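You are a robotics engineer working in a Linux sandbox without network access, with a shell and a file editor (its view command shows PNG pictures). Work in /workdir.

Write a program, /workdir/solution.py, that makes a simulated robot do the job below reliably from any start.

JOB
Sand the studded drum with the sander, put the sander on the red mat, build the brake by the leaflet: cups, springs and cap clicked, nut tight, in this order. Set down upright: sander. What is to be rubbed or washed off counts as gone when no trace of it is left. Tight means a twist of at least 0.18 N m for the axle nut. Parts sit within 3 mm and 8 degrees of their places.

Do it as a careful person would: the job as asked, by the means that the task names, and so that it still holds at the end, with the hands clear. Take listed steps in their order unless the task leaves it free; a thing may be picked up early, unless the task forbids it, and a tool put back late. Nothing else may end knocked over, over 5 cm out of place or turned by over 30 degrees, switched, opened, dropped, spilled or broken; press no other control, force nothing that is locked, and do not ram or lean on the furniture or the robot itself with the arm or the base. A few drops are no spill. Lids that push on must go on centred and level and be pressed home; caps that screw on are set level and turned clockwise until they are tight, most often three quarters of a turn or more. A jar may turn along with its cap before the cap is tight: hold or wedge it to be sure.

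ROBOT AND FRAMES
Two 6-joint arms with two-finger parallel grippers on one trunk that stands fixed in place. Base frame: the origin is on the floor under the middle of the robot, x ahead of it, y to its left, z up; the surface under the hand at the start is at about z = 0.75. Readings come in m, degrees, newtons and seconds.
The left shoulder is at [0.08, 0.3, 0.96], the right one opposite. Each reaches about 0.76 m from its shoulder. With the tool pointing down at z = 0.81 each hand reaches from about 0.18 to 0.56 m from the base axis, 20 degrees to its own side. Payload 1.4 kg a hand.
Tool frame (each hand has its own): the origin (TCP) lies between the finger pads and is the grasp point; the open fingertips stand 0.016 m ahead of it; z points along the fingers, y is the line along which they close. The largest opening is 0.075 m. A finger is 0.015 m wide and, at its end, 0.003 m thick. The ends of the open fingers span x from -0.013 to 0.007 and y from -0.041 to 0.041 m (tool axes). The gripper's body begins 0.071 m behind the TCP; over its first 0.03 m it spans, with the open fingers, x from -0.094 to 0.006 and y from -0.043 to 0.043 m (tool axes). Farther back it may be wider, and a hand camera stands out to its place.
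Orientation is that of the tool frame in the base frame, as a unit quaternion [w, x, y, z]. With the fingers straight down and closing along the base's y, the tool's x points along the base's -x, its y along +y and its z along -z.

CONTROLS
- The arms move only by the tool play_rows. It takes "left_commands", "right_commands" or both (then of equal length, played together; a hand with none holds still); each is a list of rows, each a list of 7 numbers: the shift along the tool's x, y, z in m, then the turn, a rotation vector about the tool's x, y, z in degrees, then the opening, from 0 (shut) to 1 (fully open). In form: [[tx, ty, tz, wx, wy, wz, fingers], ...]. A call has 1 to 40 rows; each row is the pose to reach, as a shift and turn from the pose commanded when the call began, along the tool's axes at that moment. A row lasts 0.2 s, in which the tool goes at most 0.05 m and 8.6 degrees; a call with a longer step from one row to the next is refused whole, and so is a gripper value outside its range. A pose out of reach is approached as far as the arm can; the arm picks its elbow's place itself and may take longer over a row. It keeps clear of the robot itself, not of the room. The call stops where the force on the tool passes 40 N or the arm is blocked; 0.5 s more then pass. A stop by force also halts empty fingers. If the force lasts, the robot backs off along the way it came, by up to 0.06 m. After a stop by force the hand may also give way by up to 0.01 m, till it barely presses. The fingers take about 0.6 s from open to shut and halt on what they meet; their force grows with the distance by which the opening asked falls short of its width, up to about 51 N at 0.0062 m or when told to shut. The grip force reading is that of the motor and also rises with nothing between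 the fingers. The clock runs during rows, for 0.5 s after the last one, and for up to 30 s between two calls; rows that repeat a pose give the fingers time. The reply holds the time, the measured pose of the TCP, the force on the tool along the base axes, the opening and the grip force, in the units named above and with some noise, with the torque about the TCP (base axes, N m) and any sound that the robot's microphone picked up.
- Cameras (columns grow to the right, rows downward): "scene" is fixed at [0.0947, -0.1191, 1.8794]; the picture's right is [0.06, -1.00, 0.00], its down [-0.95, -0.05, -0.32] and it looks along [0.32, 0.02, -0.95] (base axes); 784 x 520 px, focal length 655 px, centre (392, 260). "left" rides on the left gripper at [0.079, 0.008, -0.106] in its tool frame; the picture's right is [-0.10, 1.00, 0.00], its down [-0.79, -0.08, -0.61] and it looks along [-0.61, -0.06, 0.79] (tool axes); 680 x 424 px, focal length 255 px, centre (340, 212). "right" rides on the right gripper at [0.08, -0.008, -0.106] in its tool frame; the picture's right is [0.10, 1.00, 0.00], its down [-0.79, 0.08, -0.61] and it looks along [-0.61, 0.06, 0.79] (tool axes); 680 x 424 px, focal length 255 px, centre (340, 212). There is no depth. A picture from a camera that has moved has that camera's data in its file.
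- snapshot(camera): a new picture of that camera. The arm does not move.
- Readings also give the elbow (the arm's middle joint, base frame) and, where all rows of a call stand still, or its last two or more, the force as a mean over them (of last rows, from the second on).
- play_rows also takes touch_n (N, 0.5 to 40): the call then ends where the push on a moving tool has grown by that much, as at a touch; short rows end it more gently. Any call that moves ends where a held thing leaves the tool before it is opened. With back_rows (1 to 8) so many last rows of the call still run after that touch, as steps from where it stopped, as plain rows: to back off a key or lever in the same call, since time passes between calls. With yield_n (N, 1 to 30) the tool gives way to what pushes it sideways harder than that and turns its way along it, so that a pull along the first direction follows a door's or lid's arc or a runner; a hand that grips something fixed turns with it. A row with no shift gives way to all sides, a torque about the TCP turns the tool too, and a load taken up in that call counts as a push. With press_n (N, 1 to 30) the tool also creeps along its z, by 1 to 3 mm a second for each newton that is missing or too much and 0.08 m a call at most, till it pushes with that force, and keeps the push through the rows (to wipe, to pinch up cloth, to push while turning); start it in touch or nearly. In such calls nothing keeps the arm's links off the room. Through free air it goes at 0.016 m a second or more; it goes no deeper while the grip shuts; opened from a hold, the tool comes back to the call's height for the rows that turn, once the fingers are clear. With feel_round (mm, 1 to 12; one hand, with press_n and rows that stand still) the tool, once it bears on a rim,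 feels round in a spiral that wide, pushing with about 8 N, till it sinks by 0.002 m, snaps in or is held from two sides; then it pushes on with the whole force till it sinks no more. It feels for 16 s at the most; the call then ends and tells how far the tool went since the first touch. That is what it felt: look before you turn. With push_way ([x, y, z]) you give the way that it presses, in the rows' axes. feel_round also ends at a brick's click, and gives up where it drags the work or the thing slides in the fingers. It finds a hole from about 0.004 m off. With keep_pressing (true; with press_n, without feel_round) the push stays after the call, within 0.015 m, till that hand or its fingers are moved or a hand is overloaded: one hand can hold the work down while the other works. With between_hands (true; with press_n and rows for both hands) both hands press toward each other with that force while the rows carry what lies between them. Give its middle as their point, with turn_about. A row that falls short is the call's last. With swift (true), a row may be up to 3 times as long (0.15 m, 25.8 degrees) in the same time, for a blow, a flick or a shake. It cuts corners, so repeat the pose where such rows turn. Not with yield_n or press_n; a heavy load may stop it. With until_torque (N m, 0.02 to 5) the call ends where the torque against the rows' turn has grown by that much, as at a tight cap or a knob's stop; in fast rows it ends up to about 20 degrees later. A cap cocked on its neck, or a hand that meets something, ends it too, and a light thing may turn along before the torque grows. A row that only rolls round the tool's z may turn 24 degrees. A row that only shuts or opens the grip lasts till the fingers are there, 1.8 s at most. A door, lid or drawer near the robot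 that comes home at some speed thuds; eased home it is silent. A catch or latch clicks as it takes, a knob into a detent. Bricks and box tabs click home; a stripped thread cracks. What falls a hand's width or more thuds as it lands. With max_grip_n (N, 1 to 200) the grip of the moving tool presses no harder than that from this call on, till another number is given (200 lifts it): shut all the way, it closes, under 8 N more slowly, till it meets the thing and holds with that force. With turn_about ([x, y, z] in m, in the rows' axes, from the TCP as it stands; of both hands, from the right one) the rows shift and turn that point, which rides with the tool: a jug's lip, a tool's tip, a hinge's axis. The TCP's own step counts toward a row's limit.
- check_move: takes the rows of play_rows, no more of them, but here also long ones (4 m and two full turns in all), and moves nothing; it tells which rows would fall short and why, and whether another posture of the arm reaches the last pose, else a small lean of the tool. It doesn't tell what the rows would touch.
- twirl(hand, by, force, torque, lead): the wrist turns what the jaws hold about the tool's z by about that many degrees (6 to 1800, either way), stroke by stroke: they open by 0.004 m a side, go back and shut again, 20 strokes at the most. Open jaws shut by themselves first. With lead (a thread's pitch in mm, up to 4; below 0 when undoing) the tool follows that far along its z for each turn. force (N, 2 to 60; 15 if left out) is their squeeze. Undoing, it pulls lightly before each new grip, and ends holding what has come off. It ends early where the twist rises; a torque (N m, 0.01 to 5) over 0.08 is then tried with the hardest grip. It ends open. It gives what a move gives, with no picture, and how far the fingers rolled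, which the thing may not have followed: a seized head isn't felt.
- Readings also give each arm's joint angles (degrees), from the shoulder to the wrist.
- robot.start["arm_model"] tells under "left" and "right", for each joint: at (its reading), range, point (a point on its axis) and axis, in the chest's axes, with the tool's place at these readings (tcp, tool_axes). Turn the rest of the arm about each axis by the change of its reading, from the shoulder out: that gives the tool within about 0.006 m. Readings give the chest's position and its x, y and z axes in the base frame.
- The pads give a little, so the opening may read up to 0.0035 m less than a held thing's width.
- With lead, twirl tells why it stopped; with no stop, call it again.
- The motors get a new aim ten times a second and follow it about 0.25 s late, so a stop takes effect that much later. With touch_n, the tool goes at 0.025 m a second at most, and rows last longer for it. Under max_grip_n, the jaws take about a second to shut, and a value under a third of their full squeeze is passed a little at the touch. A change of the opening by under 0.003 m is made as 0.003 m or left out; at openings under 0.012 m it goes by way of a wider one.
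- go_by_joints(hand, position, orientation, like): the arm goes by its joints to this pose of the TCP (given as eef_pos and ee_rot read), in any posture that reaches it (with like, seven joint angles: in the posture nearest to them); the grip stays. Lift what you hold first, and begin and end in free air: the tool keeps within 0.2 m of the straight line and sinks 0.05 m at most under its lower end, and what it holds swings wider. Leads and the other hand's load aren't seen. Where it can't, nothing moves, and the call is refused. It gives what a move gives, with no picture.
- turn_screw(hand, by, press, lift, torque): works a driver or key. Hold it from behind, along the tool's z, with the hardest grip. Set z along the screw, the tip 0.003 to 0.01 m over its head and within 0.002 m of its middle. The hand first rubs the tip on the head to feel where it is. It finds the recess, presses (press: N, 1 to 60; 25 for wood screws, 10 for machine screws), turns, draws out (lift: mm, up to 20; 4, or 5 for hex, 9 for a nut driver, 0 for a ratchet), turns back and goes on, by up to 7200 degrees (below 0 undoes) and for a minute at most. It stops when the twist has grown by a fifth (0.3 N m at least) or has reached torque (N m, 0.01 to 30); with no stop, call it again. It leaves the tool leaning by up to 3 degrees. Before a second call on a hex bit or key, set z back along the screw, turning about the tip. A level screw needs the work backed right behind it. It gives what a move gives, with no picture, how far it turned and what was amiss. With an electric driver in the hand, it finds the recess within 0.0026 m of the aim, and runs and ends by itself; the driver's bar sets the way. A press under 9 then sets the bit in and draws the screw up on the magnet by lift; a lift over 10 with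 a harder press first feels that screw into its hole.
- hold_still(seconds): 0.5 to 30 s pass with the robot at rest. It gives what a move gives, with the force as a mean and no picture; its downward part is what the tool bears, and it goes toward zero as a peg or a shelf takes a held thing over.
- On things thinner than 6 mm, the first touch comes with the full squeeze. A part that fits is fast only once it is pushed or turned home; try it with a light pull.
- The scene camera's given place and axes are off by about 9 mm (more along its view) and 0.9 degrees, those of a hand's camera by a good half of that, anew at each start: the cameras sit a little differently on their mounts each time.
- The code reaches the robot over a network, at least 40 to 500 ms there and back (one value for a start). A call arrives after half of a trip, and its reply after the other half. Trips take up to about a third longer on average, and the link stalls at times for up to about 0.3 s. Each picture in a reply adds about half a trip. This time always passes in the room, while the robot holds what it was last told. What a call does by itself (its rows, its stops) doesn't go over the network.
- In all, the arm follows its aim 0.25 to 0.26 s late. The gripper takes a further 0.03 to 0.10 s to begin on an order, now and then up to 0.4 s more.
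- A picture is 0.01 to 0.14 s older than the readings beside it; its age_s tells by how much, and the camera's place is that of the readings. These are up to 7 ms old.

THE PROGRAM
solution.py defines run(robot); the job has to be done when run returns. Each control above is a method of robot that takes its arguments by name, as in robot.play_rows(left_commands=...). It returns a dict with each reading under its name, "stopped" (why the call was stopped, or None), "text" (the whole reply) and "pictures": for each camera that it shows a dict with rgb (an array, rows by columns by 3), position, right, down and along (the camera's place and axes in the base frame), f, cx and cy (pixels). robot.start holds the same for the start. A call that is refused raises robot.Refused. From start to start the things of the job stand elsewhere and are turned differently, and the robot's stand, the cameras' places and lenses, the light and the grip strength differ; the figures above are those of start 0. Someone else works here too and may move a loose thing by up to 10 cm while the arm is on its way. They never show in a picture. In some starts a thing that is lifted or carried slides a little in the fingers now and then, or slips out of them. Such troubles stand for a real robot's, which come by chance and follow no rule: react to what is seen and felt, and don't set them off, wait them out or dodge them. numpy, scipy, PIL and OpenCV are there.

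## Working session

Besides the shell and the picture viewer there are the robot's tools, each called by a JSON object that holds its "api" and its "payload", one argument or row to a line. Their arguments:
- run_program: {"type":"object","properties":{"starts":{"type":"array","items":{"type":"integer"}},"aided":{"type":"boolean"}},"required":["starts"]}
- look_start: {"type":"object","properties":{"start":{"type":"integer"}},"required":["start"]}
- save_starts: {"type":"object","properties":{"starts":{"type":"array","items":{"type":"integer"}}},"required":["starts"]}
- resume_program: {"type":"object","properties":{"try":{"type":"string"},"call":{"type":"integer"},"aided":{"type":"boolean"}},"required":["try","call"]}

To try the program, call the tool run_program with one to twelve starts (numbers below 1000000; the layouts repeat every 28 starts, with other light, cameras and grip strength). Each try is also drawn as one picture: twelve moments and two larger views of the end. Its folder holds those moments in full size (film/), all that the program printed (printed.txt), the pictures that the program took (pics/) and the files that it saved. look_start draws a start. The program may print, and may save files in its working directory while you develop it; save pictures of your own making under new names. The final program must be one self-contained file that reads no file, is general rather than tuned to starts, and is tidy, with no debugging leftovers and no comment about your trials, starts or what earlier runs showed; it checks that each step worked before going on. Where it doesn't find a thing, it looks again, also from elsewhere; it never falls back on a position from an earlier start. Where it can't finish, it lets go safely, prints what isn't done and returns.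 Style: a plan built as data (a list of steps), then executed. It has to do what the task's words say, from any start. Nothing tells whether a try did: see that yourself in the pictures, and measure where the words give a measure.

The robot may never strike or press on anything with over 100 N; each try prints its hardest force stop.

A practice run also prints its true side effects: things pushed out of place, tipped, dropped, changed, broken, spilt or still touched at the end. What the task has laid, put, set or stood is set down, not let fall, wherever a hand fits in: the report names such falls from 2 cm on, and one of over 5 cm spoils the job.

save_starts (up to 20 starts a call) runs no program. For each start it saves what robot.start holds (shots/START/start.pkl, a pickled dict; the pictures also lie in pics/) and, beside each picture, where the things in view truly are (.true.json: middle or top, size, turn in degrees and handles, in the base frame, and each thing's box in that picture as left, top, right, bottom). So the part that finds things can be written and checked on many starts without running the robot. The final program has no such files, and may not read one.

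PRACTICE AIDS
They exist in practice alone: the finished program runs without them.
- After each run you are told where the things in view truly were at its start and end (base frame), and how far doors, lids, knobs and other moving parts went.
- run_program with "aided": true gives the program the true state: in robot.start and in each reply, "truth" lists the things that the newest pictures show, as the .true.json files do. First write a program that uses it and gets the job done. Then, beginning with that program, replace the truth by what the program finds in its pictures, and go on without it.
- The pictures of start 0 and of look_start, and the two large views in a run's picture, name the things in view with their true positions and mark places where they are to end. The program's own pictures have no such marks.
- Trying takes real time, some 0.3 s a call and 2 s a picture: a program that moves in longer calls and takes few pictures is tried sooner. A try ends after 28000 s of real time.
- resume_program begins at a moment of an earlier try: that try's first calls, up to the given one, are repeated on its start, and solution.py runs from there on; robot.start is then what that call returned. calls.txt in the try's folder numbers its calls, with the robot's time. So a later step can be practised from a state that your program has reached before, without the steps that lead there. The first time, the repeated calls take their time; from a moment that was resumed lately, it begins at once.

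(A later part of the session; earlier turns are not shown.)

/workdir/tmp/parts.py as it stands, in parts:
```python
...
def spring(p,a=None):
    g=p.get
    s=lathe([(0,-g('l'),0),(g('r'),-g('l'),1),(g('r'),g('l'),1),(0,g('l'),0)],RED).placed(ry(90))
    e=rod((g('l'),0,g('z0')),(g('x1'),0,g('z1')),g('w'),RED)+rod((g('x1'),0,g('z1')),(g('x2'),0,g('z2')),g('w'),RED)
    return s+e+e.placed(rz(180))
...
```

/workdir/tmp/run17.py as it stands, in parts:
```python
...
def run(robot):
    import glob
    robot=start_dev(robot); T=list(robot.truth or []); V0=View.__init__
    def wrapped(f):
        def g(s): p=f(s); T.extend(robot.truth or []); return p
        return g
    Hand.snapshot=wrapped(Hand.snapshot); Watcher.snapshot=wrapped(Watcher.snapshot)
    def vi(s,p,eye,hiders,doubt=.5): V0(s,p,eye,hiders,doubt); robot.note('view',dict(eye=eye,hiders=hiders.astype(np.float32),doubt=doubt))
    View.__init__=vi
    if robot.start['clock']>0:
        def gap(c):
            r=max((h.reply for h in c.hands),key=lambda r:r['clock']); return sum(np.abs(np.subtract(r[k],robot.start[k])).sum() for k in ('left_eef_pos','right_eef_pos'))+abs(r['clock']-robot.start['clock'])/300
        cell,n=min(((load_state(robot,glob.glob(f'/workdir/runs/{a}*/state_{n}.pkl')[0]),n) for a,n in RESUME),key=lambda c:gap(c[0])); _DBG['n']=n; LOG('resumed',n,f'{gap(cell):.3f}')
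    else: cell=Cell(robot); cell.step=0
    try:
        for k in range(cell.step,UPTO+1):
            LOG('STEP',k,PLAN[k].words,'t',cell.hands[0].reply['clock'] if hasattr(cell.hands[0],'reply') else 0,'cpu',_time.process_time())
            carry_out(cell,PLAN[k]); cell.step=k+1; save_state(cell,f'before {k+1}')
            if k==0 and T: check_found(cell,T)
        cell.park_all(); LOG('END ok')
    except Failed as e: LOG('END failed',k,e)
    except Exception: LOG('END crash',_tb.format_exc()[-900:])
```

```bash
cd /workdir && grep -H " roll " runs/06[4-9]_*/log.txt | awk '{b=$4; n=($5>0.9?$5:0.9); if (b>=n+1.3) print}' | sed 's/runs.//; s/.log.txt//' | cut -c1-120
```

```text
064_start25:[22] roll -144 6.8 -2.8 T[707, 400, 4]/-154/72
064_start25:[22] roll -150 6.8 -2.8 T[707, 400, 4]/-154/72
064_start25:[43] roll -144 7.0 -2.8 T[659, 398, 4]/-176/72
064_start25:[43] roll -150 6.3 -2.8 T[659, 398, 4]/-176/72
066_start30:[62] roll -144 3.4 -1.2 T[470, 283, 4]/177/72
066_start30:[62] roll -138 2.5 -2.5 T[423, 251, 4]/-15/72
066_start30:[62] roll -144 3.4 -1.2 T[470, 283, 4]/177/72
066_start32:[63] roll -108 6.4 -3.0 T[680, 239, 4]/98/72
066_start32:[63] roll -138 6.8 -2.8 T[651, 357, 4]/-7/72
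066_start32:[63] roll -138 6.8 -2.8 T[651, 357, 4]/-7/72
066_start32:[174] roll -156 7.0 -2.9 T[680, 239, 4]/98/72
066_start32:[174] roll -138 5.9 -2.7 T[651, 357, 4]/-7/72
066_start32:[174] roll -138 5.9 -2.7 T[651, 357, 4]/-7/72
066_start33:[63] roll -162 6.9 -2.8 T[648, 183, 4]/56/72
066_start33:[63] roll -162 6.9 -2.8 T[648, 183, 4]/56/72
066_start38:[63] roll -138 7.0 -2.8 T[484, 254, 4]/122/72
066_start38:[63] roll -144 6.5 -3.0 T[601, 361, 4]/169/72
066_start38:[63] roll -144 6.5 -3.0 T[601, 361, 4]/169/72
066_start40:[63] roll -144 6.7 -1.9 T[495, 218, 4]/-54/72
066_start40:[63] roll -144 3.5 -2.8 T[495, 218, 4]/-54/72
066_start40:[63] roll -144 6.7 -1.9 T[495, 218, 4]/-54/72
066_start43:[63] roll -144 7.0 -2.6 T[619, 241, 4]/-106/72
066_start43:[170] roll -144 7.0 -2.6 T[619, 241, 4]/-106/72
067_start30:[62] roll -144 3.3 -1.1 T[470, 283, 4]/177/72
067_start30:[62] roll -144 3.4 -2.5 T[423, 251, 4]/-15/72
067_start30:[62] roll -144 3.3 -1.1 T[470, 283, 4]/177/72
067_start30:[416] roll 48 2.9 0.9 T[482, 120, 61]/90/37
067_start30:[469] roll -168 3.5 1.6 T[482, 120, 63]/87/0
067_start30:[472] roll 156 3.5 2.1 T[482, 120, 63]/87/0
067_start30:[488] roll -162 3.4 1.6 T[481, 120, 61]/90/33
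067_start30:[492] roll 120 3.7 2.2 T[481, 120, 61]/90/33
067_start32:[71] roll -156 6.9 -2.9 T[680, 239, 4]/98/72
067_start32:[71] roll -144 6.6 -2.9 T[651, 357, 4]/-7/72
067_start32:[71] roll -144 6.6 -2.9 T[651, 357, 4]/-7/72
067_start32:[463] roll -138 7.0 -2.9 T[633, 239, 4]/146/72
067_start33:[63] roll -156 6.9 -2.7 T[648, 183, 4]/56/72
067_start33:[63] roll -156 6.9 -2.7 T[648, 183, 4]/56/72
067_start35:[65] roll -72 6.9 -2.9 T[645, 270, 12]/-90/0
067_start38:[63] roll -144 7.0 -2.7 T[484, 254, 4]/122/72
067_start38:[63] roll -144 6.5 -3.0 T[601, 361, 4]/169/72
067_start38:[63] roll -144 7.0 -2.7 T[484, 254, 4]/122/72
067_start40:[63] roll -144 6.7 -1.7 T[495, 218, 4]/-54/72
067_start40:[63] roll -144 3.5 -2.9 T[495, 218, 4]/-54/72
067_start40:[63] roll -144 6.7 -1.7 T[495, 218, 4]/-54/72
067_start40:[416] roll 174 2.2 0.7 T[532, 70, 62]/89/0
067_start43:[63] roll -144 7.0 -2.6 T[619, 241, 4]/-106/72
067_start43:[397] roll 168 3.0 1.4 T[532, 120, 63]/89/0
067_start43:[402] roll -156 5.8 2.0 T[532, 120, 63]/89/0
067_start43:[433] roll 36 3.5 1.4 T[540, 319, 55]/-90/48
068_start44:[63] roll -144 3.4 -1.4 T[587, 221, 4]/18/72
068_start44:[63] roll -144 7.0 -1.4 T[681, 127, 4]/-93/72
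068_start44:[63] roll -144 7.0 -1.4 T[681, 127, 4]/-93/72
068_start48:[63] roll -144 6.7 -2.1 T[557, 60, 4]/135/72
068_start49:[63] roll -144 6.3 -2.9 T[778, 400, 4]/5/72
068_start49:[712] roll -144 6.6 -2.9 T[723, 398, 4]/20/72
068_start49:[730] roll -144 7.0 -2.8 T[674, 393, 4]/0/72
068_start49:[748] roll -138 6.7 -2.8 T[623, 393, 4]/1/72
068_start51:[63] roll -144 6.5 -2.9 T[613, 195, 4]/-82/72
068_start51:[63] roll -144 7.0 -1.8 T[513, 272, 4]/-142/72
068_start51:[63] roll -144 7.0 -1.8 T[513, 272, 4]/-142/72
068_start66:[63] roll -144 7.0 -2.8 T[484, 254, 4]/122/72
068_start66:[63] roll -144 6.7 -2.9 T[601, 361, 4]/169/72
068_start66:[63] roll -144 6.7 -2.9 T[601, 361, 4]/169/72
068_start68:[67] roll -144 6.4 -2.7 T[609, 118, 4]/95/72
068_start68:[67] roll -144 6.8 -2.5 T[495, 218, 4]/-54/72
068_start68:[67] roll -144 6.8 -2.5 T[495, 218, 4]/-54/72
068_start70:[450] roll 78 7.0 5.7 T[642, 321, 14]/-89/60
068_start70:[450] roll -162 4.4 -2.2 T[642, 321, 14]/-89/60
068_start70:[450] roll -138 7.0 -2.8 T[642, 321, 14]/-89/60
068_start70:[469] roll 66 7.0 5.5 T[639, 325, 18]/-102/79
068_start70:[469] roll -168 7.0 -2.8 T[639, 325, 18]/-102/79
069_start56:[63] roll -150 7.0 -2.8 T[555, 267, 4]/-125/72
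069_start56:[63] roll -144 7.0 -2.8 T[724, 267, 4]/-31/72
069_start56:[63] roll -144 7.0 -2.8 T[724, 267, 4]/-31/72
069_start56:[434] roll -138 7.0 -2.8 T[675, 286, 4]/-12/72
069_start56:[453] roll -144 6.9 -2.9 T[625, 290, 4]/-12/72
069_start57:[63] roll -144 6.9 -2.8 T[606, 207, 4]/10/72
069_start57:[63] roll -144 6.6 -2.7 T[738, 347, 4]/-35/72
069_start57:[63] roll -144 6.6 -2.7 T[738, 347, 4]/-35/72
069_start57:[733] roll -144 6.7 -2.9 T[685, 348, 4]/6/72
069_start57:[751] roll -144 6.4 -2.8 T[635, 334, 4]/7/72
069_start57:[771] roll 108 7.0 -2.5 T[608, 321, 10]/32/180
069_start57:[771] roll 108 7.0 -2.8 T[608, 321, 10]/32/180
069_start57:[811] roll 108 7.0 4.0 T[375, -116, 10]/-59/180
069_start57:[811] roll 108 7.0 -2.8 T[375, -116, 10]/-59/180
069_start57:[854] roll -144 7.0 -2.8 T[441, 346, 4]/1/72
069_start59:[62] roll -144 6.6 -2.7 T[596, 339, 4]/-1/72
069_start59:[62] roll -144 6.2 -2.8 T[599, 506, 4]/-13/72
069_start59:[62] roll -144 6.2 -2.8 T[599, 506, 4]/-13/72
069_start59:[444] roll 60 3.9 -1.3 T[596, 339, 4]/-1/72
069_start62:[63] roll -156 3.5 -1.5 T[491, 283, 4]/58/72
069_start62:[63] roll -48 6.5 -2.8 T[595, 320, 12]/-90/0
069_start62:[63] roll -48 6.5 -2.8 T[595, 320, 12]/-90/0
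069_start62:[323] roll 84 4.9 3.5 T[351, 151, 41]/31/76
069_start62:[333] roll 66 3.4 -1.3 T[378, 111, 7]/34/120
069_start62:[346] roll 48 6.2 0.2 T[378, 111, 7]/34/120
069_start62:[346] roll -174 6.9 -2.9 T[378, 111, 7]/34/120
069_start62:[346] roll -180 6.7 -2.8 T[378, 111, 7]/34/120
069_start62:[384] roll -162 3.6 -2.4 T[362, 176, 4]/-32/72
069_start62:[384] roll -150 7.0 -2.5 T[362, 176, 4]/-32/72
069_start64:[65] roll -138 7.0 -2.6 T[588, 141, 4]/-126/72
069_start64:[65] roll -144 7.0 -2.2 T[614, 287, 4]/171/72
069_start64:[65] roll -144 7.0 -2.2 T[614, 287, 4]/171/72
069_start64:[411] roll 54 7.0 3.4 T[616, 298, 7]/176/120
069_start64:[411] roll 162 7.0 -2.9 T[616, 298, 7]/176/120
069_start64:[428] roll -150 6.9 -2.7 T[616, 312, 4]/-166/72
069_start65:[63] roll -150 7.0 -2.7 T[562, 146, 4]/151/72
069_start65:[63] roll -132 7.0 -2.9 T[549, 322, 4]/123/72
069_start65:[63] roll -132 7.0 -2.9 T[549, 322, 4]/123/72
069_start67:[63] roll -144 5.9 -2.9 T[597, 320, 4]/-168/72
069_start67:[63] roll -138 3.5 -1.3 T[600, 106, 4]/71/72
069_start67:[63] roll -144 5.9 -2.9 T[597, 320, 4]/-168/72
069_start67:[63] roll -144 5.9 -2.9 T[597, 320, 4]/-168/72
069_start72:[63] roll -150 6.5 -2.9 T[587, 221, 4]/18/72
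069_start72:[63] roll -138 4.8 -2.8 T[681, 127, 4]/-93/72
069_start72:[63] roll -138 4.8 -2.8 T[681, 127, 4]/-93/72
069_start72:[421] roll -150 6.4 -1.5 T[682, 127, 4]/-94/72
069_start72:[442] roll -138 6.7 -2.9 T[687, 127, 4]/-97/72
069_start72:[460] roll -144 7.0 -3.0 T[694, 127, 4]/-102/72
069_start72:[478] roll -144 6.9 -3.0 T[702, 125, 4]/-107/72
069_start72:[478] roll -144 6.8 -3.0 T[702, 125, 4]/-107/72
069_start72:[484] roll -144 7.0 -3.0 T[702, 125, 4]/-107/72
069_start72:[484] roll -144 7.0 -3.0 T[702, 125, 4]/-107/72
069_start72:[490] roll -144 7.0 -2.9 T[702, 125, 4]/-107/72
069_start72:[490] roll -138 6.6 -1.5 T[702, 125, 4]/-107/72
069_start72:[490] roll 144 4.3 2.2 T[702, 125, 4]/-107/72
069_start72:[496] roll -144 7.0 -2.9 T[702, 125, 4]/-107/72
069_start72:[496] roll -144 7.0 -1.5 T[702, 125, 4]/-107/72
069_start72:[502] roll -144 7.0 -2.9 T[702, 125, 4]/-107/72
069_start72:[502] roll -138 6.9 -1.5 T[702, 125, 4]/-107/72
069_start72:[508] roll -144 7.0 -3.0 T[702, 125, 4]/-107/72
069_start72:[508] roll -144 7.0 -3.0 T[702, 125, 4]/-107/72
069_start72:[514] roll -144 7.0 -3.0 T[702, 125, 4]/-107/72
069_start72:[514] roll -144 7.0 -3.0 T[702, 125, 4]/-107/72
069_start72:[520] roll -144 7.0 -2.9 T[702, 125, 4]/-107/72
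069_start72:[520] roll -144 7.0 -3.0 T[702, 125, 4]/-107/72
069_start72:[526] roll -144 7.0 -2.9 T[702, 125, 4]/-107/72
069_start72:[526] roll -144 7.0 -2.9 T[702, 125, 4]/-107/72
069_start72:[532] roll -144 7.0 -2.9 T[702, 125, 4]/-107/72
069_start72:[532] roll -144 7.0 -3.0 T[702, 125, 4]/-107/72
069_start72:[532] roll -150 4.7 -0.4 T[702, 125, 4]/-107/72
069_start74:[63] roll -150 6.3 -2.9 T[529, 442, 4]/10/72
069_start74:[63] roll -150 6.3 -2.9 T[529, 442, 4]/10/72
069_start74:[600] roll -60 3.7 -1.1 T[374, 244, 41]/32/2
069_start76:[63] roll -144 7.0 -2.9 T[557, 60, 4]/135/72
069_start79:[63] roll -144 6.6 -2.7 T[613, 195, 4]/-82/72
069_start79:[63] roll -150 7.0 -1.4 T[513, 272, 4]/-142/72
069_start79:[63] roll -150 7.0 -1.4 T[513, 272, 4]/-142/72
069_start79:[342] roll -144 7.0 -2.8 T[624, 186, 4]/-81/72
069_start94:[63] roll -150 3.5 -2.9 T[484, 254, 4]/122/72
069_start94:[63] roll -138 6.9 -2.8 T[601, 361, 4]/169/72
069_start94:[63] roll -138 6.9 -2.8 T[601, 361, 4]/169/72
```

```bash
cd /workdir && tmp/e <<'EOF'
sub('j_cell','''    scores = ndimage.uniform_filter1d(scores, 3, mode="wrap")
''','''    scores = ndimage.uniform_filter1d(scores, 3, mode="wrap") * (np.abs(rolls) <= (66 if spring.holder else 180))
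''')
EOF
tmp/b 17 2>&1 | tail; cat src/k_route.py src/m_sand.py src/o_nut.py
```

```text
!! ATTR belief sum 391
# ---------------------------------------------------------------------------------------------
# Routes: which hand takes a thing by which grasp, and where it is set down for a new grasp.
# ---------------------------------------------------------------------------------------------

REGRASP_COST = 1.5
FREE_BENCH = box(-215, 100, -390, 340)   # in the plate's frame
BEARING_TOP, COIL_FLAT = 12.0, 4.8
ACROSS_BEARING = ((0, 6.5), (0, -6.5), (8, 0), (-8, 0))


@dataclass
class Leg:
    """One carry: the thing counts as lying at `source` for the grasp, and is put at `target`."""
    hand: Hand
    grasp: Grasp
    source: np.ndarray
    target: np.ndarray
    final: bool


class Holds:
    """The cost of holding a thing at each of some places by each hand and grasp; rough until it is checked."""

    def __init__(self, rooms, pairs, places, spare, costs=0.0, rise=0.0):
        self.rooms, self.pairs, self.places = rooms, pairs, places
        self.openings = np.minimum([grasp.width + spare for _, grasp in pairs], FULL_OPENING)
        self.grasps = np.array([grasp.pose for _, grasp in pairs])
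        self.lifts = np.array([shift(z=grasp.above * bool(rise)) for _, grasp in pairs])
        self.costs = np.zeros((*places.shape[:2], len(pairs))) + costs
        for (hand, room), place in itertools.product(rooms.items(), range(len(places))):
            own = np.array([pair[0] is hand for pair in pairs])
            self.costs[place][:, own] += room.bounds(self.tools(places[place, :, None], own), self.openings[own], rise)
        self.checked = self.costs == np.inf
        self.best = self.costs.min(1)

    def tools(self, poses, pairs):
        return self.lifts[pairs] @ poses @ self.grasps[pairs]

    def turn(self, place, pair):
        return self.costs[place, :, pair].argmin()

    def pose(self, place, pair):
        return self.places[place, self.turn(place, pair)]

    def check(self, place, pair):
        """Makes a cost exact; tells whether it was so already."""
        key = place, self.turn(place, pair), pair
        if self.checked[key]:
            return True
        self.costs[key] += self.rooms[self.pairs[pair][0]].crowding(self.tools(self.places[key[:2]], pair), self.openings[pair]) - 0.15
        self.checked[key], self.best[place, pair] = True, self.costs[place, :, pair].min()
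        return False

    def choose(self):
        """The best hand, grasp and pose of the thing for the first place, or None."""
        while not self.check(0, self.best[0].argmin()):
            pass
        pair = self.best[0].argmin()
        LOG("choose", self.best[0, pair], self.pairs[pair][0].side, lean(self.pairs[pair][1].pose))
        return (*self.pairs[pair], self.pose(0, pair)) if self.best[0, pair] < np.inf else None


def best_hold(cell, thing, grasps, spare):
    rooms = {hand: cell.room(hand, [thing]) for hand in cell.hands}
    pairs = [(hand, grasp) for hand in cell.hands for grasp in grasps]
    costs = [grasp.cost + hand.parked / 2 for hand, grasp in pairs]
    hold = pairs and Holds(rooms, pairs, (thing.pose @ thing.kind.turns)[None], spare, costs).choose()
    if not hold:
        raise Failed(f"no hand can get at the {thing.kind.name}") if thing in cell.fitted.values() else Lost(thing, "is out of reach")
    return hold


def open_places(cell, thing, allowed=lambda place: True):
    """Places on the bench that have room for a thing, each with its cost."""
    others = np.concatenate([apply(other.pose, other.kind.points[::4])[:, :2] for other in cell.things if other is not thing])
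    size = np.linalg.norm(thing.kind.points - thing.kind.middle, axis=1).max()
    low, high = FREE_BENCH[0] + size / 3, FREE_BENCH[2] - size / 3
    grid = apply(cell.plate.pose, np.mgrid[low[0]:high[0]:15, low[1]:high[1]:15, 0:1].reshape(3, -1).T) * [1, 1, 0]
    space = cKDTree(others).query(grid[:, :2])[0] - size
    reach = np.min([np.abs(np.linalg.norm((grid - shoulder(side))[:, :2], axis=1) - 380) for side in SIDES], 0)
    costs, places = np.clip(1 - space / 45, 0, None), []
    for k in np.argsort(costs + reach / 400):
        if space[k] > 8 and len(places) < 10 and all(np.linalg.norm(grid[k] - place) > 70 for place, _ in places) and allowed(grid[k]):
            places.append((grid[k], costs[k]))
    return places


def bench_spots(cell, thing, allowed=lambda place: True):
    """Poses in which a thing can lie on an open part of the bench, each with its cost."""
    yaws = np.arange(0, 360 / (2 if thing.kind in (CYLINDER, SANDER) else 1), 30) if len(thing.kind.turns) < 4 else [0]
    return [(shift(*place) @ rz(yaw) @ lying(thing.kind, 0), cost) for place, cost in open_places(cell, thing, allowed) for yaw in yaws]


def spots_for(cell, thing):
    """Where a thing can be set down for a new grasp."""
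    kind = thing.kind
    spots = bench_spots(cell, thing)
    if kind is CYLINDER:
        spots += [(cell.plate.pose @ shift(x, y, DECK) @ rz(yaw), 0.5)
                  for x in (-30, 30) for y in (-42, 42) for yaw in range(0, 180, 15)]
    if kind is SPRING:
        spots += [(pose @ rx(48), cost) for pose, cost in spots[:36]]
        for bearing in (other for other in cell.things if other.kind is BEARING and not other.holder):
            room, top = cell.room(cell.hands[0], [thing, bearing]), shift(*apply(bearing.pose, [0, 0, BEARING_TOP + COIL_FLAT]))
            poses = [top @ rz(yaw) @ shift(*aside) @ rx(roll)
                     for roll, end in ((0, 180), (60, 360)) for yaw in range(0, end, 30) for aside in ACROSS_BEARING]
            spots += [(pose, 0.3) for pose in poses if room.gap(apply(pose, kind.points[::5])) > 8]
    return spots


def route(cell, thing, goals, rise, strictness=4.0):
    """The first leg of the best way to bring a thing to one of some poses, or None; seats are entered from a rise."""
    kind, holder = thing.kind, thing.holder
    rooms = {hand: cell.room(hand, [thing]) for hand in cell.hands}
    pairs = [(hand, grasp) for hand in cell.hands for grasp in kind.grasps]
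    if holder in cell.hands:
        pairs += [(holder, holder.grasp), (holder, replace(holder.grasp, pose=inv(thing.pose) @ holder.pose))]
    own_costs = np.array([grasp.cost for _, grasp in pairs])
    last_costs = np.array([grasp.last for _, grasp in pairs])
    ends = Holds(rooms, pairs, np.array([goals]), *((3, last_costs, rise) if rise else (kind.spare,)))
    first = Holds(rooms, pairs, (thing.pose @ kind.turns)[None], kind.spare, own_costs)
    if holder in cell.hands:
        first.costs[:], first.checked[:] = np.inf, True
        first.costs[0, 0, -2:] = strictness * (0.2 if holder.grasp.above else 1), 0   # as it was meant, and as it is
        if twist(pairs[-1][1].pose, holder.grasp.pose) > 25:
            first.costs[0, 0, -2] = np.inf
        first.best = first.costs.min(1)
    spots, spot_costs = zip(*spots_for(cell, thing))
    stops = Holds(rooms, pairs, np.array(spots)[:, None] @ kind.turns, kind.spare)
    retake = np.where(np.arange(len(pairs)) < 2 * len(kind.grasps), own_costs, np.inf)
    for count in itertools.count():
        to_go, tables = ends.best[0], []
        for _ in range(3):
            takes = stops.best + (retake + to_go)
            puts = stops.best + (takes.min(1) + spot_costs + REGRASP_COST)[:, None]
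            tables.append((to_go, takes, puts))
            to_go = np.minimum(to_go, puts.min(0))
        pair = (first.best[0] + to_go).argmin()
        total = first.best[0, pair] + to_go[pair]
        if total == np.inf:
            return None
        steps = [(first, 0, pair)]
        for direct, takes, puts in tables[::-1]:
            if puts[:, pair].min() < direct[pair]:
                spot = puts[:, pair].argmin()
                steps += [(stops, spot, pair), (stops, spot, takes[spot].argmin())]
                pair = steps[-1][2]
        steps.append((ends, 0, pair))
        if all([holds.check(place, pair) for holds, place, pair in steps]):
            holds, place, pair = steps[1]
            LOG("route", kind.name, total, count, *[f"{pairs[p][0].side[0]}{p % len(kind.grasps)}@{h.pose(s, p)[:3, 3].round().astype(int)}:{h.best[s, p]:.1f}" for h, s, p in steps])
            return Leg(*pairs[pair], first.pose(0, pair), holds.pose(place, pair), holds is ends)




# ---------------------------------------------------------------------------------------------
# Sanding: the drum's cone is rubbed eighth by eighth, with the pad as flat as the arm allows.
# ---------------------------------------------------------------------------------------------

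CONE_MIDDLE = np.insert(CONE.mean(0), 1, 0)
CONE_DOWN = unit(np.insert(CONE[0] - CONE[1], 1, 0))
CONE_NORMAL = np.cross(CONE_DOWN, [0, 1, 0])
EIGHTHS = 22.5 + 45 * np.arange(8)
PAD = np.c_[box(-30, 30, -16, 16), np.zeros(4)]
RUB_FORCE, RUB_DRAG, STROKES = 7.0, 0.25, 18
RUBBED = np.array([1.5, 1.5, 0, 0, 0, 1.5])   # how far the drum may shift under a rub
RUSTY, SANDING_REACH = 0.27, 525.0


def rubbing(drum, attitudes, angle, lift=0.0):
    """Poses of the sander, in some attitudes, whose pad touches the middle of the cone at an angle."""
    place = drum.pose @ rz(angle)
    normal, corners = place[:3, :3] @ CONE_NORMAL, apply(attitudes, PAD)
    heights = corners @ normal
    heights -= heights.min(-1, keepdims=True)
    weights = np.exp(-heights / 2)
    weights /= weights.sum(-1, keepdims=True)
    contact = (weights[..., None] * (corners - heights[..., None] * normal)).sum(-2)
    poses = attitudes.copy()
    poses[..., :3, 3] = apply(place, CONE_MIDDLE) + lift * normal - contact
    return poses


def rubbing_attitude(cell, hand, drum, angle, tried):
    """The attitude of the held sander, unlike some that were tried, in which its pad lies flattest on the cone at an angle."""
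    room, grasp = cell.room(hand), inv(hand.held.pose) @ hand.pose
    pitch, swing, roll = np.mgrid[0:66:6, -40:41:10, -90:91:15].reshape(3, -1)
    attitudes = rz(heading(drum.pose[:3, 3] - shoulder(hand.side))) @ ry(180 - pitch) @ rx(swing) @ rz(roll) @ inv(grasp)
    attitudes[:, :3, 3] = 0
    tools = np.stack([rubbing(drum, attitudes, angle + aside, lift) @ grasp for aside, lift in ((-16, 7), (16, 7), (0, 25))], 1)
    slants = np.degrees(np.arccos(attitudes[:, :3, 2] @ (drum.pose @ rz(angle))[:3, :3] @ CONE_NORMAL))
    costs = strain(room.joints(tools)).max(1) + slants / 25
    for attitude in tried:
        costs += 2 * np.exp(-np.square(attitudes - attitude).sum((1, 2)) / 0.5)
    for k in np.argsort(costs)[:400]:
        if costs[k] < np.inf and room.free(tools[k], hand.opening).min() > 2.5:
            LOG("rub", angle, slants[k], pitch[k], swing[k], roll[k])
            return attitudes[k]
    raise Failed("a part of the drum is out of the sander's reach")


def rub(cell, hand, drum, angle, tried):
    sander, attitude = hand.held, rubbing_attitude(cell, hand, drum, angle, tried)
    tried.append(attitude)

    def at(aside, lift=0.0):
        return tool_for(hand, rubbing(drum, attitude, angle + aside, lift))

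    cell.travel(hand, at(0, 25))
    if not cell.look(hand, [drum, sander], 12):
        cell.travel(hand, next_view(outlooks(cell, hand, apply(drum.pose, DRUM.middle))))
        if not cell.look(hand, [drum], 24):
            raise Lost(drum)
        cell.travel(hand, at(0, 25))
    place, aims = (drum.pose @ rz(angle))[:3, :3], hand.lead(hand.line(at(0, 2), 8))
    hand.bears = apply(inv(hand.pose) @ sander.pose, [0, 0, 0])
    for row, (stroke, aside) in enumerate(itertools.product(range(STROKES), (-5, 4, 13, 14))):
        way = (-1) ** stroke
        hand.push = min(row + 1, RUB_FORCE) * place @ (np.array([0, way * RUB_DRAG, 0]) - CONE_NORMAL)
        aims += hand.lead([hand.joints_for(at(way * aside))])
    hand.push = np.zeros(3)
    trouble = hand.play(aims + hand.lead([hand.joints_for(at(0, lift)) for lift in (0, 10, 25)]))
    LOG("rubbed", trouble, TT(drum))
    drum.loosen(RUBBED)
    hand.sync()


def rusty_ones(cell, hand, drum, angles):
    """Those of some eighths of the cone that are more orange than the drum's bare top."""
    slant = CONE_MIDDLE + np.outer([-7, -3, 1, 5], CONE_DOWN)
    patches = apply(rz(np.add.outer(angles, np.linspace(-15, 15, 9))), slant).reshape(len(angles), -1, 3)
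    normals, tints = apply(rz(angles), [CONE_NORMAL]), np.ma.masked_all((len(angles), 1))
    views = [outlooks(cell, hand, apply(drum.pose, patch.mean(0)), drum.pose[:3, :3] @ unit(normal[0] + UP))
             for patch, normal in zip(patches, normals)]
    for _ in range(12):
        outward = apply(drum.pose, patches[:, 0]) @ unit(drum.pose[:3, 3] - shoulder(hand.side))
        cell.travel(hand, next_view(views[np.lexsort([-outward, tints.count(1)])[0]]))
        picture = hand.snapshot()
        if not cell.look(hand, [drum], 20, picture):
            raise Lost(drum)
        eye = inv(hand.eye)
        faces = np.concatenate([hand.body, *(apply(sight.frame(cell.belief.mean)[0], sight.shape.faces)
                                             for sight in [*hand.sights, hand.held.sight, drum.sight])])

        def orange(points):
            seen = apply(eye @ drum.pose, points.reshape(-1, 3))
            red, _, blue = picture.sample(picture.project(seen)[None])[0].T
            shown = picture.shows(seen) & ~hidden(seen, apply(eye, faces), 4)
            return np.ma.array(np.log((red + 5) / (blue + 5)), mask=~shown).reshape(points.shape[:-1])

        tint = orange(patches) - np.ma.median(orange(np.c_[ring(41, 40), np.full(40, DRUM_TOP)]))
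        tint[(unit(inv(eye @ drum.pose)[:3, 3] - patches) * normals).sum(-1) < 0.25] = np.ma.masked
        tints = np.ma.hstack([tints, tint])
        LOG("tint", (np.ma.median(tint, 1) * 100).filled(-99).astype(int).tolist(), tint.count(1).tolist())
        if tints.count(1).min() >= 24:
            return angles[np.ma.median(tints, 1) > RUSTY]
    raise Failed("a part of the drum cannot be seen")


# ---------------------------------------------------------------------------------------------
# The nut is run down in strokes: the leaning hand swings round the spindle like a spanner.
# ---------------------------------------------------------------------------------------------

NUT_START, NUT_SEAT, SPANNER_FLOOR, SPANNER_OPENING, STROKE = 151.0, 142.0, 145.5, 36.0, 60.0
SNUG, TIGHT = 0.09, 0.25   # N m, beyond what it takes to run the nut down


def spanner_plan(cell, nut):
    """The hand that turns the nut, and its pose on the plate at the start of a stroke."""
    yaws, plans = np.arange(0, 360, 5), []
    for hand, pitch in itertools.product(cell.hands, PITCHES):
        room, poses = cell.room(hand, [nut]), rz(yaws) @ pinch(SPANNER_FLOOR, pitch)
        tools = cell.plate.pose @ poses
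        costs = np.maximum(strain(room.joints(tools)), strain(room.joints(shift(z=10) @ tools)))
        reached = costs < np.inf
        costs[reached] += np.where(room.arm_gap(tools[reached], room.joints(tools[reached])) > 8, 0, np.inf)
        worst = np.max([np.roll(costs, k) for k in range(-1, int(STROKE / 5) + 2)], 0)
        plans.append((worst.min(), hand, poses[worst.argmin()]))
    cost, hand, start = min(plans, key=lambda plan: plan[0])
    if cost == np.inf:
        raise Failed("no hand can turn the nut")
    LOG("spanner", cost, hand.side, lean(start), heading(start[:3, 2]))
    return hand, start


def tighten(cell, nut):
    hand, start = spanner_plan(cell, nut)

    def at(angle):
        return cell.plate.pose @ rz(-angle) @ start

    def angle_at(pose):
        return wrap(heading(at(0)[:3, 1]) - heading(pose[:3, 1]))

    def swing(last, pace, rest=0, **options):
        angles = np.linspace(angle_at(hand.pose), last, int(abs(last - angle_at(hand.pose)) / pace) + 2)
        return hand.follow([hand.joints_for(at(angle)) for angle in [*angles[1:], *[last] * rest]], **options)

    def twist():
        return hand.torque[2] - (np.median(running) if len(running) > 4 else 0.1)

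    running, snug, firm = [], False, 0
    cell.travel(hand, cell.room(hand).clear_of(at(0), 25), SPANNER_OPENING)
    for stroke in range(50):
        if stroke % 6 == 0:
            nut.loosen([0, 0, 1.5, 0, 0, 4])
            cell.look(hand, [*cell.marks, nut])
        if stroke == 0:
            hand.go(at(0), 8)
        first = (angle_at(nut.pose) + 5) % STROKE - 5
        swing(first, ROW_TURN)
        hand.settle(at(first), GRIP_POINT, (2.5, 3), 2)
        hand.play([hand.aim], 0)
        if not -4 < hand.opening - NUT.grasps[0].width < 4:
            raise Failed("the nut is not in the hand")
        before = angle_at(hand.pose)
        while angle_at(hand.pose) < STROKE - 6:
            last = angle_at(hand.pose)
            stopped = swing(min(last + 11, STROKE) if snug else STROKE, 6, 4 if snug else 1, until_torque=0.6)
            LOG("turn", stroke, hand.opening, angle_at(hand.pose), hand.torque[2] * 10, twist() * 10, (stopped or "")[:60], (inv(cell.plate.pose) @ nut.pose)[2, 3])
            snug = snug or bool(stopped) or twist() > SNUG
            firm += twist() > TIGHT or angle_at(hand.pose) < last + 1
            tight = firm >= 2 or twist() > 1.7 * TIGHT
            if tight:
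                break
            hand.sync()
        running += [hand.torque[2]] * (not snug)
        nut.base = nut.base @ rz(before - angle_at(hand.pose))
        let_go(hand, SPANNER_OPENING - hand.opening)
        if tight:
            break
    cell.back_off(hand, 30)
    nut.loosen([0, 0, 1.5, 0, 0, 4])
    cell.look(hand, [*cell.marks, nut])
    if not tight or (inv(cell.plate.pose) @ nut.pose)[2, 3] > NUT_SEAT + 2.5:
        raise Failed("the nut is not tight")
```

```bash
cd /workdir && grep -H saved runs/069_start{72,62,76,59,74,79,94}/log.txt | sed 's/runs.069_start//; s/.log.txt//' | awk '{printf "%s:%s@%s ", substr($1,1,2), $4, $5} END {print ""}'; for r in runs/069_*; do echo $r; grep -E "FAILED|END" $r/log.txt | cut -c1-130 | head -8; done
```

```text
72:1@69 72:2@141 72:3@152 72:4@227 72:5@259 72:6@288 72:7@364 72:8@399 62:1@69 62:2@134 62:3@146 62:4@168 62:5@195 62:6@216 62:7@261 62:8@306 62:9@437 62:10@513 76:1@73 76:2@127 76:3@138 76:4@208 76:5@237 76:6@264 76:7@349 76:8@392 76:9@441 76:10@495 76:11@537 76:12@569 76:13@854 59:1@74 59:2@166 59:3@179 59:4@239 59:5@270 59:6@295 59:7@337 59:8@406 74:1@101 74:2@172 74:3@182 74:4@243 74:5@265 74:6@287 74:7@439 74:8@512 74:9@565 79:1@69 79:2@130 79:3@141 79:4@165 79:5@211 79:6@236 79:7@300 79:8@326 79:9@392 79:10@444 79:11@481 79:12@510 79:13@741 79:14@798 94:1@69 
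runs/069_start56
[426] FAILED click the near spring in the spring was out of reach and has been drawn nearer fit:2979 insert:2941 fetch:1755 tug:17
[445] FAILED click the near spring in the spring was out of reach and has been drawn nearer fit:2979 insert:2941 fetch:1755 tug:17
[1204] END ok
runs/069_start57
[337] FAILED set the wheel cylinder in its pocket the wheel cylinder does not go in fit:2979 insert:2943 run:1932 enter:1898
[383] FAILED set the wheel cylinder in its pocket the wheel cylinder is not where it should be fit:2979 insert:2943 run:1932 enter
[725] FAILED click the near spring in the spring was out of reach and has been drawn nearer fit:2979 insert:2941 fetch:1755 tug:17
[743] FAILED click the near spring in the spring was out of reach and has been drawn nearer fit:2979 insert:2941 fetch:1755 tug:17
[761] FAILED click the near spring in the spring is not where it should be fit:2979 insert:2941 fetch:1767 set_down:1733 travel:14
[802] FAILED click the near spring in the spring is not where it should be fit:2979 insert:2941 fetch:1763 take:1711 grip:1686
[846] FAILED click the near spring in the spring is not where it should be fit:2979 insert:2941 fetch:1763 take:1711 grip:1686
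[1550] FAILED click the cap on the cap is not where it should be fit:2979 insert:2943 run:1932 enter:1885 approach:1861 travel:141
runs/069_start59
[444] FAILED click the far spring in no good hold on the spring fit:2979 insert:2941 fetch:1768
[446] FAILED click the far spring in no good hold on the spring empty_hands:3080 put_aside:1776 fetch:1768
[448] FAILED click the far spring in no good hold on the spring empty_hands:3080 put_aside:1776 fetch:1768
[450] FAILED click the far spring in no good hold on the spring empty_hands:3080 put_aside:1776 fetch:1768
[452] FAILED click the far spring in no good hold on the spring empty_hands:3080 put_aside:1776 fetch:1768
[454] FAILED click the far spring in no good hold on the spring empty_hands:3080 put_aside:1776 fetch:1768
[455] FAILED click the far spring in the right arm is too short free_hands:3074 back_off:1430 go:978 line:975 joints_for:886
[456] FAILED click the far spring in the right arm is too short free_hands:3074 back_off:1430 go:978 line:975 joints_for:886
runs/069_start62
[337] FAILED click the far spring in the spring is not where it should be fit:2979 insert:2941 fetch:1763 take:1711 grip:1682 clos
[376] FAILED click the far spring in the spring is not where it should be fit:2979 insert:2941 fetch:1767 set_down:1749
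[551] FAILED slide the inner bearing down the spindle the bearing is not where it should be fit:2979 insert:2943 run:1940 withdraw
[581] FAILED slide the inner bearing down the spindle the bearing is not where it should be fit:2979 insert:2943 run:1932 enter:18
[632] FAILED slide the inner bearing down the spindle the bearing is not where it should be fit:2979 insert:2943 run:1932 enter:18
[656] FAILED slide the inner bearing down the spindle the bearing is not where it should be fit:2979 insert:2943 run:1932 enter:18
[707] FAILED slide the inner bearing down the spindle the bearing is not where it should be fit:2979 insert:2943 run:1932 enter:18
[743] FAILED slide the inner bearing down the spindle the right hand was held up on its way find_again:2753 views_of:2709 travel:1
runs/069_start64
[401] FAILED click the near spring in the spring is not where it should be fit:2979 insert:2941 fetch:1763 take:1713 go:978 follow
[419] FAILED click the near spring in the spring is not where it should be fit:2979 insert:2941 fetch:1763 take:1711 grip:1686
[719] FAILED lower the drum over the shoes the drum is not where it should be fit_drum:3005 settle:2271 step:2239
[1241] END ok
runs/069_start65
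[217] FAILED set the wheel cylinder in its pocket the wheel cylinder sat askew fit:2980 check_seat:2934
[1172] END ok
runs/069_start67
[211] FAILED lay the left shoe on its pins the left shoe is not where it should be fit:2979 insert:2941 fetch:1763 take:1713 go:97
[273] FAILED click the right cup on the cup is not where it should be fit:2979 insert:2941 fetch:1763 take:1711 grip:1682 close_on
[1070] FAILED click the cap on the cap is not where it should be fit:2979 insert:2941 fetch:1763 take:1713 go:978 follow:969 play:
[1240] FAILED click the cap on the cap does not go in fit:2979 insert:2943 run:1932 enter:1898
[1281] END ok
runs/069_start72
[164] FAILED set the wheel cylinder in its pocket the wheel cylinder was out of reach and has been drawn nearer fit:2979 insert:29
[294] FAILED click the right cup on the cup is not where it should be fit:2979 insert:2941 fetch:1763 take:1711 grip:1682 close_on
[413] FAILED click the far spring in the spring was out of reach and has been drawn nearer fit:2979 insert:2941 fetch:1755 tug:170
[434] FAILED click the far spring in the spring was out of reach and has been drawn nearer fit:2979 insert:2941 fetch:1755 tug:170
[452] FAILED click the far spring in the spring was out of reach and has been drawn nearer fit:2979 insert:2941 fetch:1755 tug:170
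[470] FAILED click the far spring in the spring was out of reach and has been drawn nearer fit:2979 insert:2941 fetch:1755 tug:170
[478] FAILED click the far spring in the spring is out of reach fit:2979 insert:2941 fetch:1755 tug:1695 best_hold:1552
[484] FAILED click the far spring in the spring is out of reach fit:2979 insert:2941 fetch:1755 tug:1695 best_hold:1552
runs/069_start74
[362] FAILED click the right cup on the cup does not go home fit:2980 press_home:2975
[600] FAILED click the near spring in no good hold on the spring fit:2979 insert:2941 fetch:1768
[602] FAILED click the near spring in no good hold on the spring empty_hands:3080 put_aside:1776 fetch:1768
[604] FAILED click the near spring in no good hold on the spring empty_hands:3080 put_aside:1776 fetch:1768
[606] FAILED click the near spring in no good hold on the spring empty_hands:3080 put_aside:1776 fetch:1768
[608] FAILED click the near spring in no good hold on the spring empty_hands:3080 put_aside:1776 fetch:1768
[610] FAILED click the near spring in no good hold on the spring empty_hands:3080 put_aside:1776 fetch:1768
[612] FAILED click the near spring in no good hold on the spring empty_hands:3080 put_aside:1776 fetch:1768
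runs/069_start76
[354] FAILED click the left cup on the cup is not where it should be fit:2979 insert:2941 fetch:1763 take:1711 grip:1682 close_on:
[955] FAILED press the outer bearing into the hub the bearing does not go home fit:2980 press_home:2975
[1023] FAILED press the outer bearing into the hub the bearing does not go home fit:2980 press_home:2975
[1087] FAILED press the outer bearing into the hub the bearing does not go home fit:2980 press_home:2975
[1151] FAILED press the outer bearing into the hub the bearing does not go home fit:2980 press_home:2975
[1214] FAILED press the outer bearing into the hub the bearing does not go home fit:2980 press_home:2975
[1284] FAILED press the outer bearing into the hub the bearing does not go home fit:2980 press_home:2975
[1353] FAILED press the outer bearing into the hub the bearing does not go home fit:2980 press_home:2975
runs/069_start79
[167] FAILED lay the right shoe on its pins the right shoe is not where it should be fit:2979 insert:2941 fetch:1763 take:1711 gri
[334] FAILED click the far spring in the spring is not where it should be fit:2979 insert:2941 fetch:1763 take:1711 grip:1686
[798] FAILED lay the washer on the washer is out of reach fit:2979 insert:2941 fetch:1761 tug:1695 best_hold:1552
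[806] FAILED lay the washer on the washer is out of reach fit:2979 insert:2941 fetch:1761 tug:1695 best_hold:1552
[812] FAILED lay the washer on the washer is out of reach fit:2979 insert:2941 fetch:1761 tug:1695 best_hold:1552
[818] FAILED lay the washer on the washer is out of reach fit:2979 insert:2941 fetch:1761 tug:1695 best_hold:1552
[824] FAILED lay the washer on the washer is out of reach fit:2979 insert:2941 fetch:1761 tug:1695 best_hold:1552
[830] FAILED lay the washer on the washer is out of reach fit:2979 insert:2941 fetch:1761 tug:1695 best_hold:1552
runs/069_start94
[118] FAILED sand the drum the drum is not where it should be sand_drum:2885 rub:2057
[134] FAILED sand the drum there is no place where both hands can lift the drum sand_drum:2876 bring_drum_near:2984 lifting_place:
[136] FAILED sand the drum there is no place where both hands can lift the drum sand_drum:2876 bring_drum_near:2984 lifting_place:
[138] FAILED sand the drum there is no place where both hands can lift the drum sand_drum:2876 bring_drum_near:2984 lifting_place:
[140] FAILED sand the drum there is no place where both hands can lift the drum sand_drum:2876 bring_drum_near:2984 lifting_place:
[142] FAILED sand the drum there is no place where both hands can lift the drum sand_drum:2876 bring_drum_near:2984 lifting_place:
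[144] FAILED sand the drum there is no place where both hands can lift the drum sand_drum:2876 bring_drum_near:2984 lifting_place:
[146] FAILED sand the drum there is no place where both hands can lift the drum sand_drum:2876 bring_drum_near:2984 lifting_place:
```

```bash
cd /workdir && sed -i 's/for k in range(cell.step,UPTO+1):/for k in range(cell.step,UPTO+1 if UPTO>=0 else cell.step-UPTO):/' tmp/run17.py && tmp/b -1 069_start72 399 069_start62 513 069_start76 854 069_start59 406 069_start74 565 069_start79 798 069_start94 69
```

```text
!! ATTR belief sum 391
```

{"api": "resume_program", "payload": {
  "try": "069_start94",
  "call": 69,
  "aided": true
}}

```text
start 94: the program ran to its end; ended at 462 s after 67 calls; force stops 0; side effects: br emery is still touched; picture: runs/070_start94/film.png
truly, at the start (base frame, m): sander middle [0.375, -0.229, 0.768], turned -90.0 degrees; studded drum middle [0.531, -0.201, 0.798], turned 92.0 degrees; red mat top [0.31, -0.27, 0.755], turned -90.0 degrees; wheel cylinder middle [0.637, 0.17, 0.763], turned -38.0 degrees; relined shoe middle [0.46, 0.442, 0.764], turned 104.0 degrees; wheel bearing middle [0.288, 0.468, 0.756], turned -126.0 degrees; relined shoe middle [0.332, 0.164, 0.764], turned 49.0 degrees; spacer tube middle [0.368, 0.263, 0.772], turned -107.0 degrees; axle washer middle [0.315, 0.035, 0.763], turned -90.0 degrees; hold-down cup middle [0.379, 0.309, 0.756], turned 110.0 degrees; hold-down cup middle [0.296, 0.309, 0.756], turned -95.0 degrees; return spring middle [0.484, 0.254, 0.754], turned 122.0 degrees; return spring middle [0.601, 0.361, 0.754], turned 169.0 degrees; axle nut middle [0.38, -0.063, 0.756], turned 116.0 degrees; dust cap middle [0.769, 0.292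, 0.765], turned -95.0 degrees; cork-lined disc middle [0.405, -0.5, 0.819], turned 0.0 degrees
truly, at the end (base frame, m): sander middle [0.258, -0.577, 0.954], turned -145.0 degrees; studded drum middle [0.535, -0.199, 0.798], turned 92.0 degrees; red mat top [0.31, -0.27, 0.755], turned -90.0 degrees; wheel cylinder middle [0.637, 0.17, 0.763], turned -38.0 degrees; relined shoe middle [0.46, 0.442, 0.764], turned 104.0 degrees; wheel bearing middle [0.288, 0.468, 0.756], turned -126.0 degrees; relined shoe middle [0.332, 0.164, 0.764], turned 49.0 degrees; spacer tube middle [0.368, 0.263, 0.772], turned -107.0 degrees; hold-down cup middle [0.379, 0.309, 0.756], turned 110.0 degrees; hold-down cup middle [0.296, 0.309, 0.756], turned -95.0 degrees; return spring middle [0.484, 0.254, 0.754], turned 122.0 degrees; return spring middle [0.601, 0.361, 0.754], turned 169.0 degrees; axle nut middle [0.38, -0.063, 0.756], turned 116.0 degrees; dust cap middle [0.769, 0.292, 0.765], turned -95.0 degrees; cork-lined disc middle [0.405, -0.59, 0.819], turned 0.0 degrees; cork-lined disc middle [0.405, -0.56, 0.819], turned 0.0 degrees
```

{"api": "resume_program", "payload": {
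  "try": "069_start72",
  "call": 399,
  "aided": true
}}

```text
start 72: the program ran to its end; ended at 1322 s after 210 calls; force stops 0; side effects: none; picture: runs/071_start72/film.png
truly, at the start (base frame, m): sander middle [0.342, -0.094, 0.768], turned 43.0 degrees; studded drum middle [0.518, -0.207, 0.798], turned 66.0 degrees; red mat top [0.36, -0.27, 0.755], turned -90.0 degrees; wheel cylinder middle [0.79, 0.369, 0.763], turned 2.0 degrees; relined shoe middle [0.466, 0.467, 0.764], turned 92.0 degrees; wheel bearing middle [0.331, 0.099, 0.756], turned 155.0 degrees; relined shoe middle [0.444, 0.314, 0.764], turned -61.0 degrees; wheel bearing middle [0.358, 0.202, 0.756], turned 174.0 degrees; spacer tube middle [0.505, 0.2, 0.772], turned -92.0 degrees; axle washer middle [0.365, 0.035, 0.763], turned -90.0 degrees; hold-down cup middle [0.316, 0.385, 0.756], turned 2.0 degrees; hold-down cup middle [0.406, 0.215, 0.756], turned 176.0 degrees; return spring middle [0.587, 0.221, 0.754], turned 18.0 degrees; return spring middle [0.681, 0.127, 0.754], turned -93.0 degrees; axle nut middle [0.513, -0.045, 0.756], turned 81.0 degrees; dust cap middle [0.683, 0.387, 0.765], turned -53.0 degrees
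truly, at the end (base frame, m): sander middle [0.356, -0.271, 0.773], turned 90.0 degrees; studded drum middle [0.485, -0.191, 0.798], turned 55.0 degrees; red mat top [0.36, -0.27, 0.755], turned -90.0 degrees; wheel cylinder middle [0.603, 0.07, 0.811], turned -88.0 degrees; relined shoe middle [0.544, 0.11, 0.809], turned 90.0 degrees; wheel bearing middle [0.331, 0.099, 0.756], turned 155.0 degrees; relined shoe middle [0.544, 0.03, 0.809], turned -90.0 degrees; wheel bearing middle [0.359, 0.202, 0.756], turned 175.0 degrees; spacer tube middle [0.505, 0.2, 0.772], turned -92.0 degrees; axle washer middle [0.365, 0.035, 0.763], turned -90.0 degrees; hold-down cup middle [0.545, 0.126, 0.817], turned -44.0 degrees; hold-down cup middle [0.545, 0.014, 0.817], turned -132.0 degrees; return spring middle [0.582, 0.07, 0.812], turned 90.0 degrees; return spring middle [0.428, 0.264, 0.757], turned -89.0 degrees; axle nut middle [0.513, -0.045, 0.756], turned 81.0 degrees; dust cap middle [0.683, 0.387, 0.765], turned -53.0 degrees
click the far spring in: the spring was out of reach and has been drawn nearer
click the far spring in: the spring was out of reach and has been drawn nearer
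click the far spring in: the spring was out of reach and has been drawn nearer
click the far spring in: the spring is not where it should be
click the far spring in: the spring was out of reach and has been drawn nearer
click the far spring in: the spring is not where it should be
```

```bash
cd /workdir; tmp/lg 071_72 0 300 "tug|FAILED|route|END|down|took|HEARD" 170; tmp/lg 070_94 0 300 "FAILED|END|tint|rubbed" 150
```

```text
[11] took spring left off [0 0.8 -0.8 -0.2 -0 0 ] opening 0.0 [-2.2 0.8 5.9]
[11] tug [-31.2 45.3 0 ] 0
[14] FAILED click the far spring in the spring was out of reach and has been drawn nearer fit:3070 insert:3016 fetch:1819 tug:1738
[33] took spring left off [-1.1 -0.4 -0.7 0.2 -0.1 0.1] opening 10.3 [-2.8 0.1 6.5]
[33] tug [-15.3 19.7 0 ] 27.0
[36] FAILED click the far spring in the spring was out of reach and has been drawn nearer fit:3070 insert:3016 fetch:1819 tug:1738
[52] took spring left off [1.1 -1.3 -1.6 0.2 0.4 -0.1] opening 9.9 [1.2 -0.4 6.3]
[52] tug [-24.5 5 0 ] 22.0
[55] FAILED click the far spring in the spring was out of reach and has been drawn nearer fit:3070 insert:3016 fetch:1819 tug:1738
[63] route spring 8.5 87 l660@[653 180 5]:1.9 l660@[350 208 17]:0.7 l98@[350 208 17]:0.2 l98@[350 200 17]:0.5 r89@[350 200 17]:0.3 r89@[583 72 67]:0.6
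[77] took spring left off [2.7 -0.7 1.1 0.1 0.5 -0.1] opening 0.9 [-2.1 -0.8 8.5]
[78] FAILED click the far spring in the spring is not where it should be fit:3070 insert:3016 fetch:1827 take:1753 grip:1716
[97] took spring left off [0.1 0.4 -1.1 0.1 0.2 -0.2] opening 8.4 [1.3 -0.5 4.1]
[97] tug [-24.7 -4 0 ] 32.0
[100] FAILED click the far spring in the spring was out of reach and has been drawn nearer fit:3070 insert:3016 fetch:1819 tug:1738
[108] route spring 6.2 47 l773@[648 190 5]:2.2 l773@[353 198 17]:0.9 r89@[353 198 17]:0.4 r89@[583 72 67]:0.6
[121] took spring left off [-0.5 1.5 -1.4 -0.7 -0.3 0.3] opening 8.4 [-3.6 0.1 6.3]
[123] route spring 4.1 17 l1@[644 189 37]:0.0 l1@[353 198 17]:1.0 r89@[353 198 17]:0.4 r89@[583 72 67]:0.6
[131] down [0.5 -0.3 1.9] [-2.5 -2.3 8.7]
[135] route spring 1.4 17 r89@[355 198 17]:0.8 r89@[583 72 67]:0.6
[143] took spring right off [-2.4 -0.1 0.5 0 -0.2 -0.7] opening 8.6 [0.6 -0.8 1.3]
[145] route spring 1.2 1 r1@[356 198 51]:0.0 r1@[583 72 67]:1.2
[146] HEARD thud
[146] FAILED click the far spring in the spring is not where it should be fit:3070 insert:3018 run:2001 enter:1952 approach:1928 travel:1425 move:1434 follow:975 play:919
[158] route spring 5.0 46 l770@[589 219 5]:1.8 l770@[352 199 17]:0.2 r89@[352 199 17]:0.3 r89@[583 71 67]:0.6
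[171] took spring left off [-0.6 -0.8 -3.3 0 -0 0.1] opening 9.5 [-3.6 0.5 5.4]
[173] route spring 3.2 18 l1@[588 218 39]:0.0 l1@[352 199 17]:0.2 r89@[352 199 17]:0.3 r89@[583 71 67]:0.6
[180] down [-1.3 0.5 0.9] [-1.6 0.8 7.5]
[184] route spring 1.2 21 r89@[352 201 17]:0.6 r89@[583 71 67]:0.6
[193] took spring right off [0.2 -0.6 -0.8 0.1 -0 0.1] opening 8.4 [-0.8 -1 1 ]
[195] route spring 0.8 1 r1@[354 202 53]:0.0 r1@[583 71 67]:0.8
[204] HEARD snap
[210] END ok
[13] tint [42,47,-99,-99,68,74,70,-99] [34,36,0,0,2,36,36,0]
[15] tint [-99,-99,-99,52,72,90,89,81] [0,0,0,36,30,12,36,36]
[17] tint [-99,38,52,48,64,76,-99,-99] [0,1,36,36,36,36,0,0]
[22] rubbed None T[531,-201,48]/92/0
[26] rubbed None T[531,-201,48]/92/0
[30] rubbed None T[531,-202,48]/92/0
[35] rubbed None T[532,-202,48]/92/0
[40] rubbed None T[534,-201,48]/92/0
[45] rubbed None T[535,-200,48]/92/0
[50] rubbed None T[535,-199,48]/92/0
[55] rubbed None T[535,-199,48]/92/0
[57] tint [1,-5,55,-8,-99,-99,-99,9] [29,36,36,30,0,0,0,36]
[59] tint [-99,-99,-99,-11,7,12,15,11] [0,0,0,36,36,36,36,8]
[64] rubbed None T[535,-199,48]/92/0
[66] tint [-22] [36]
[67] END ok
```

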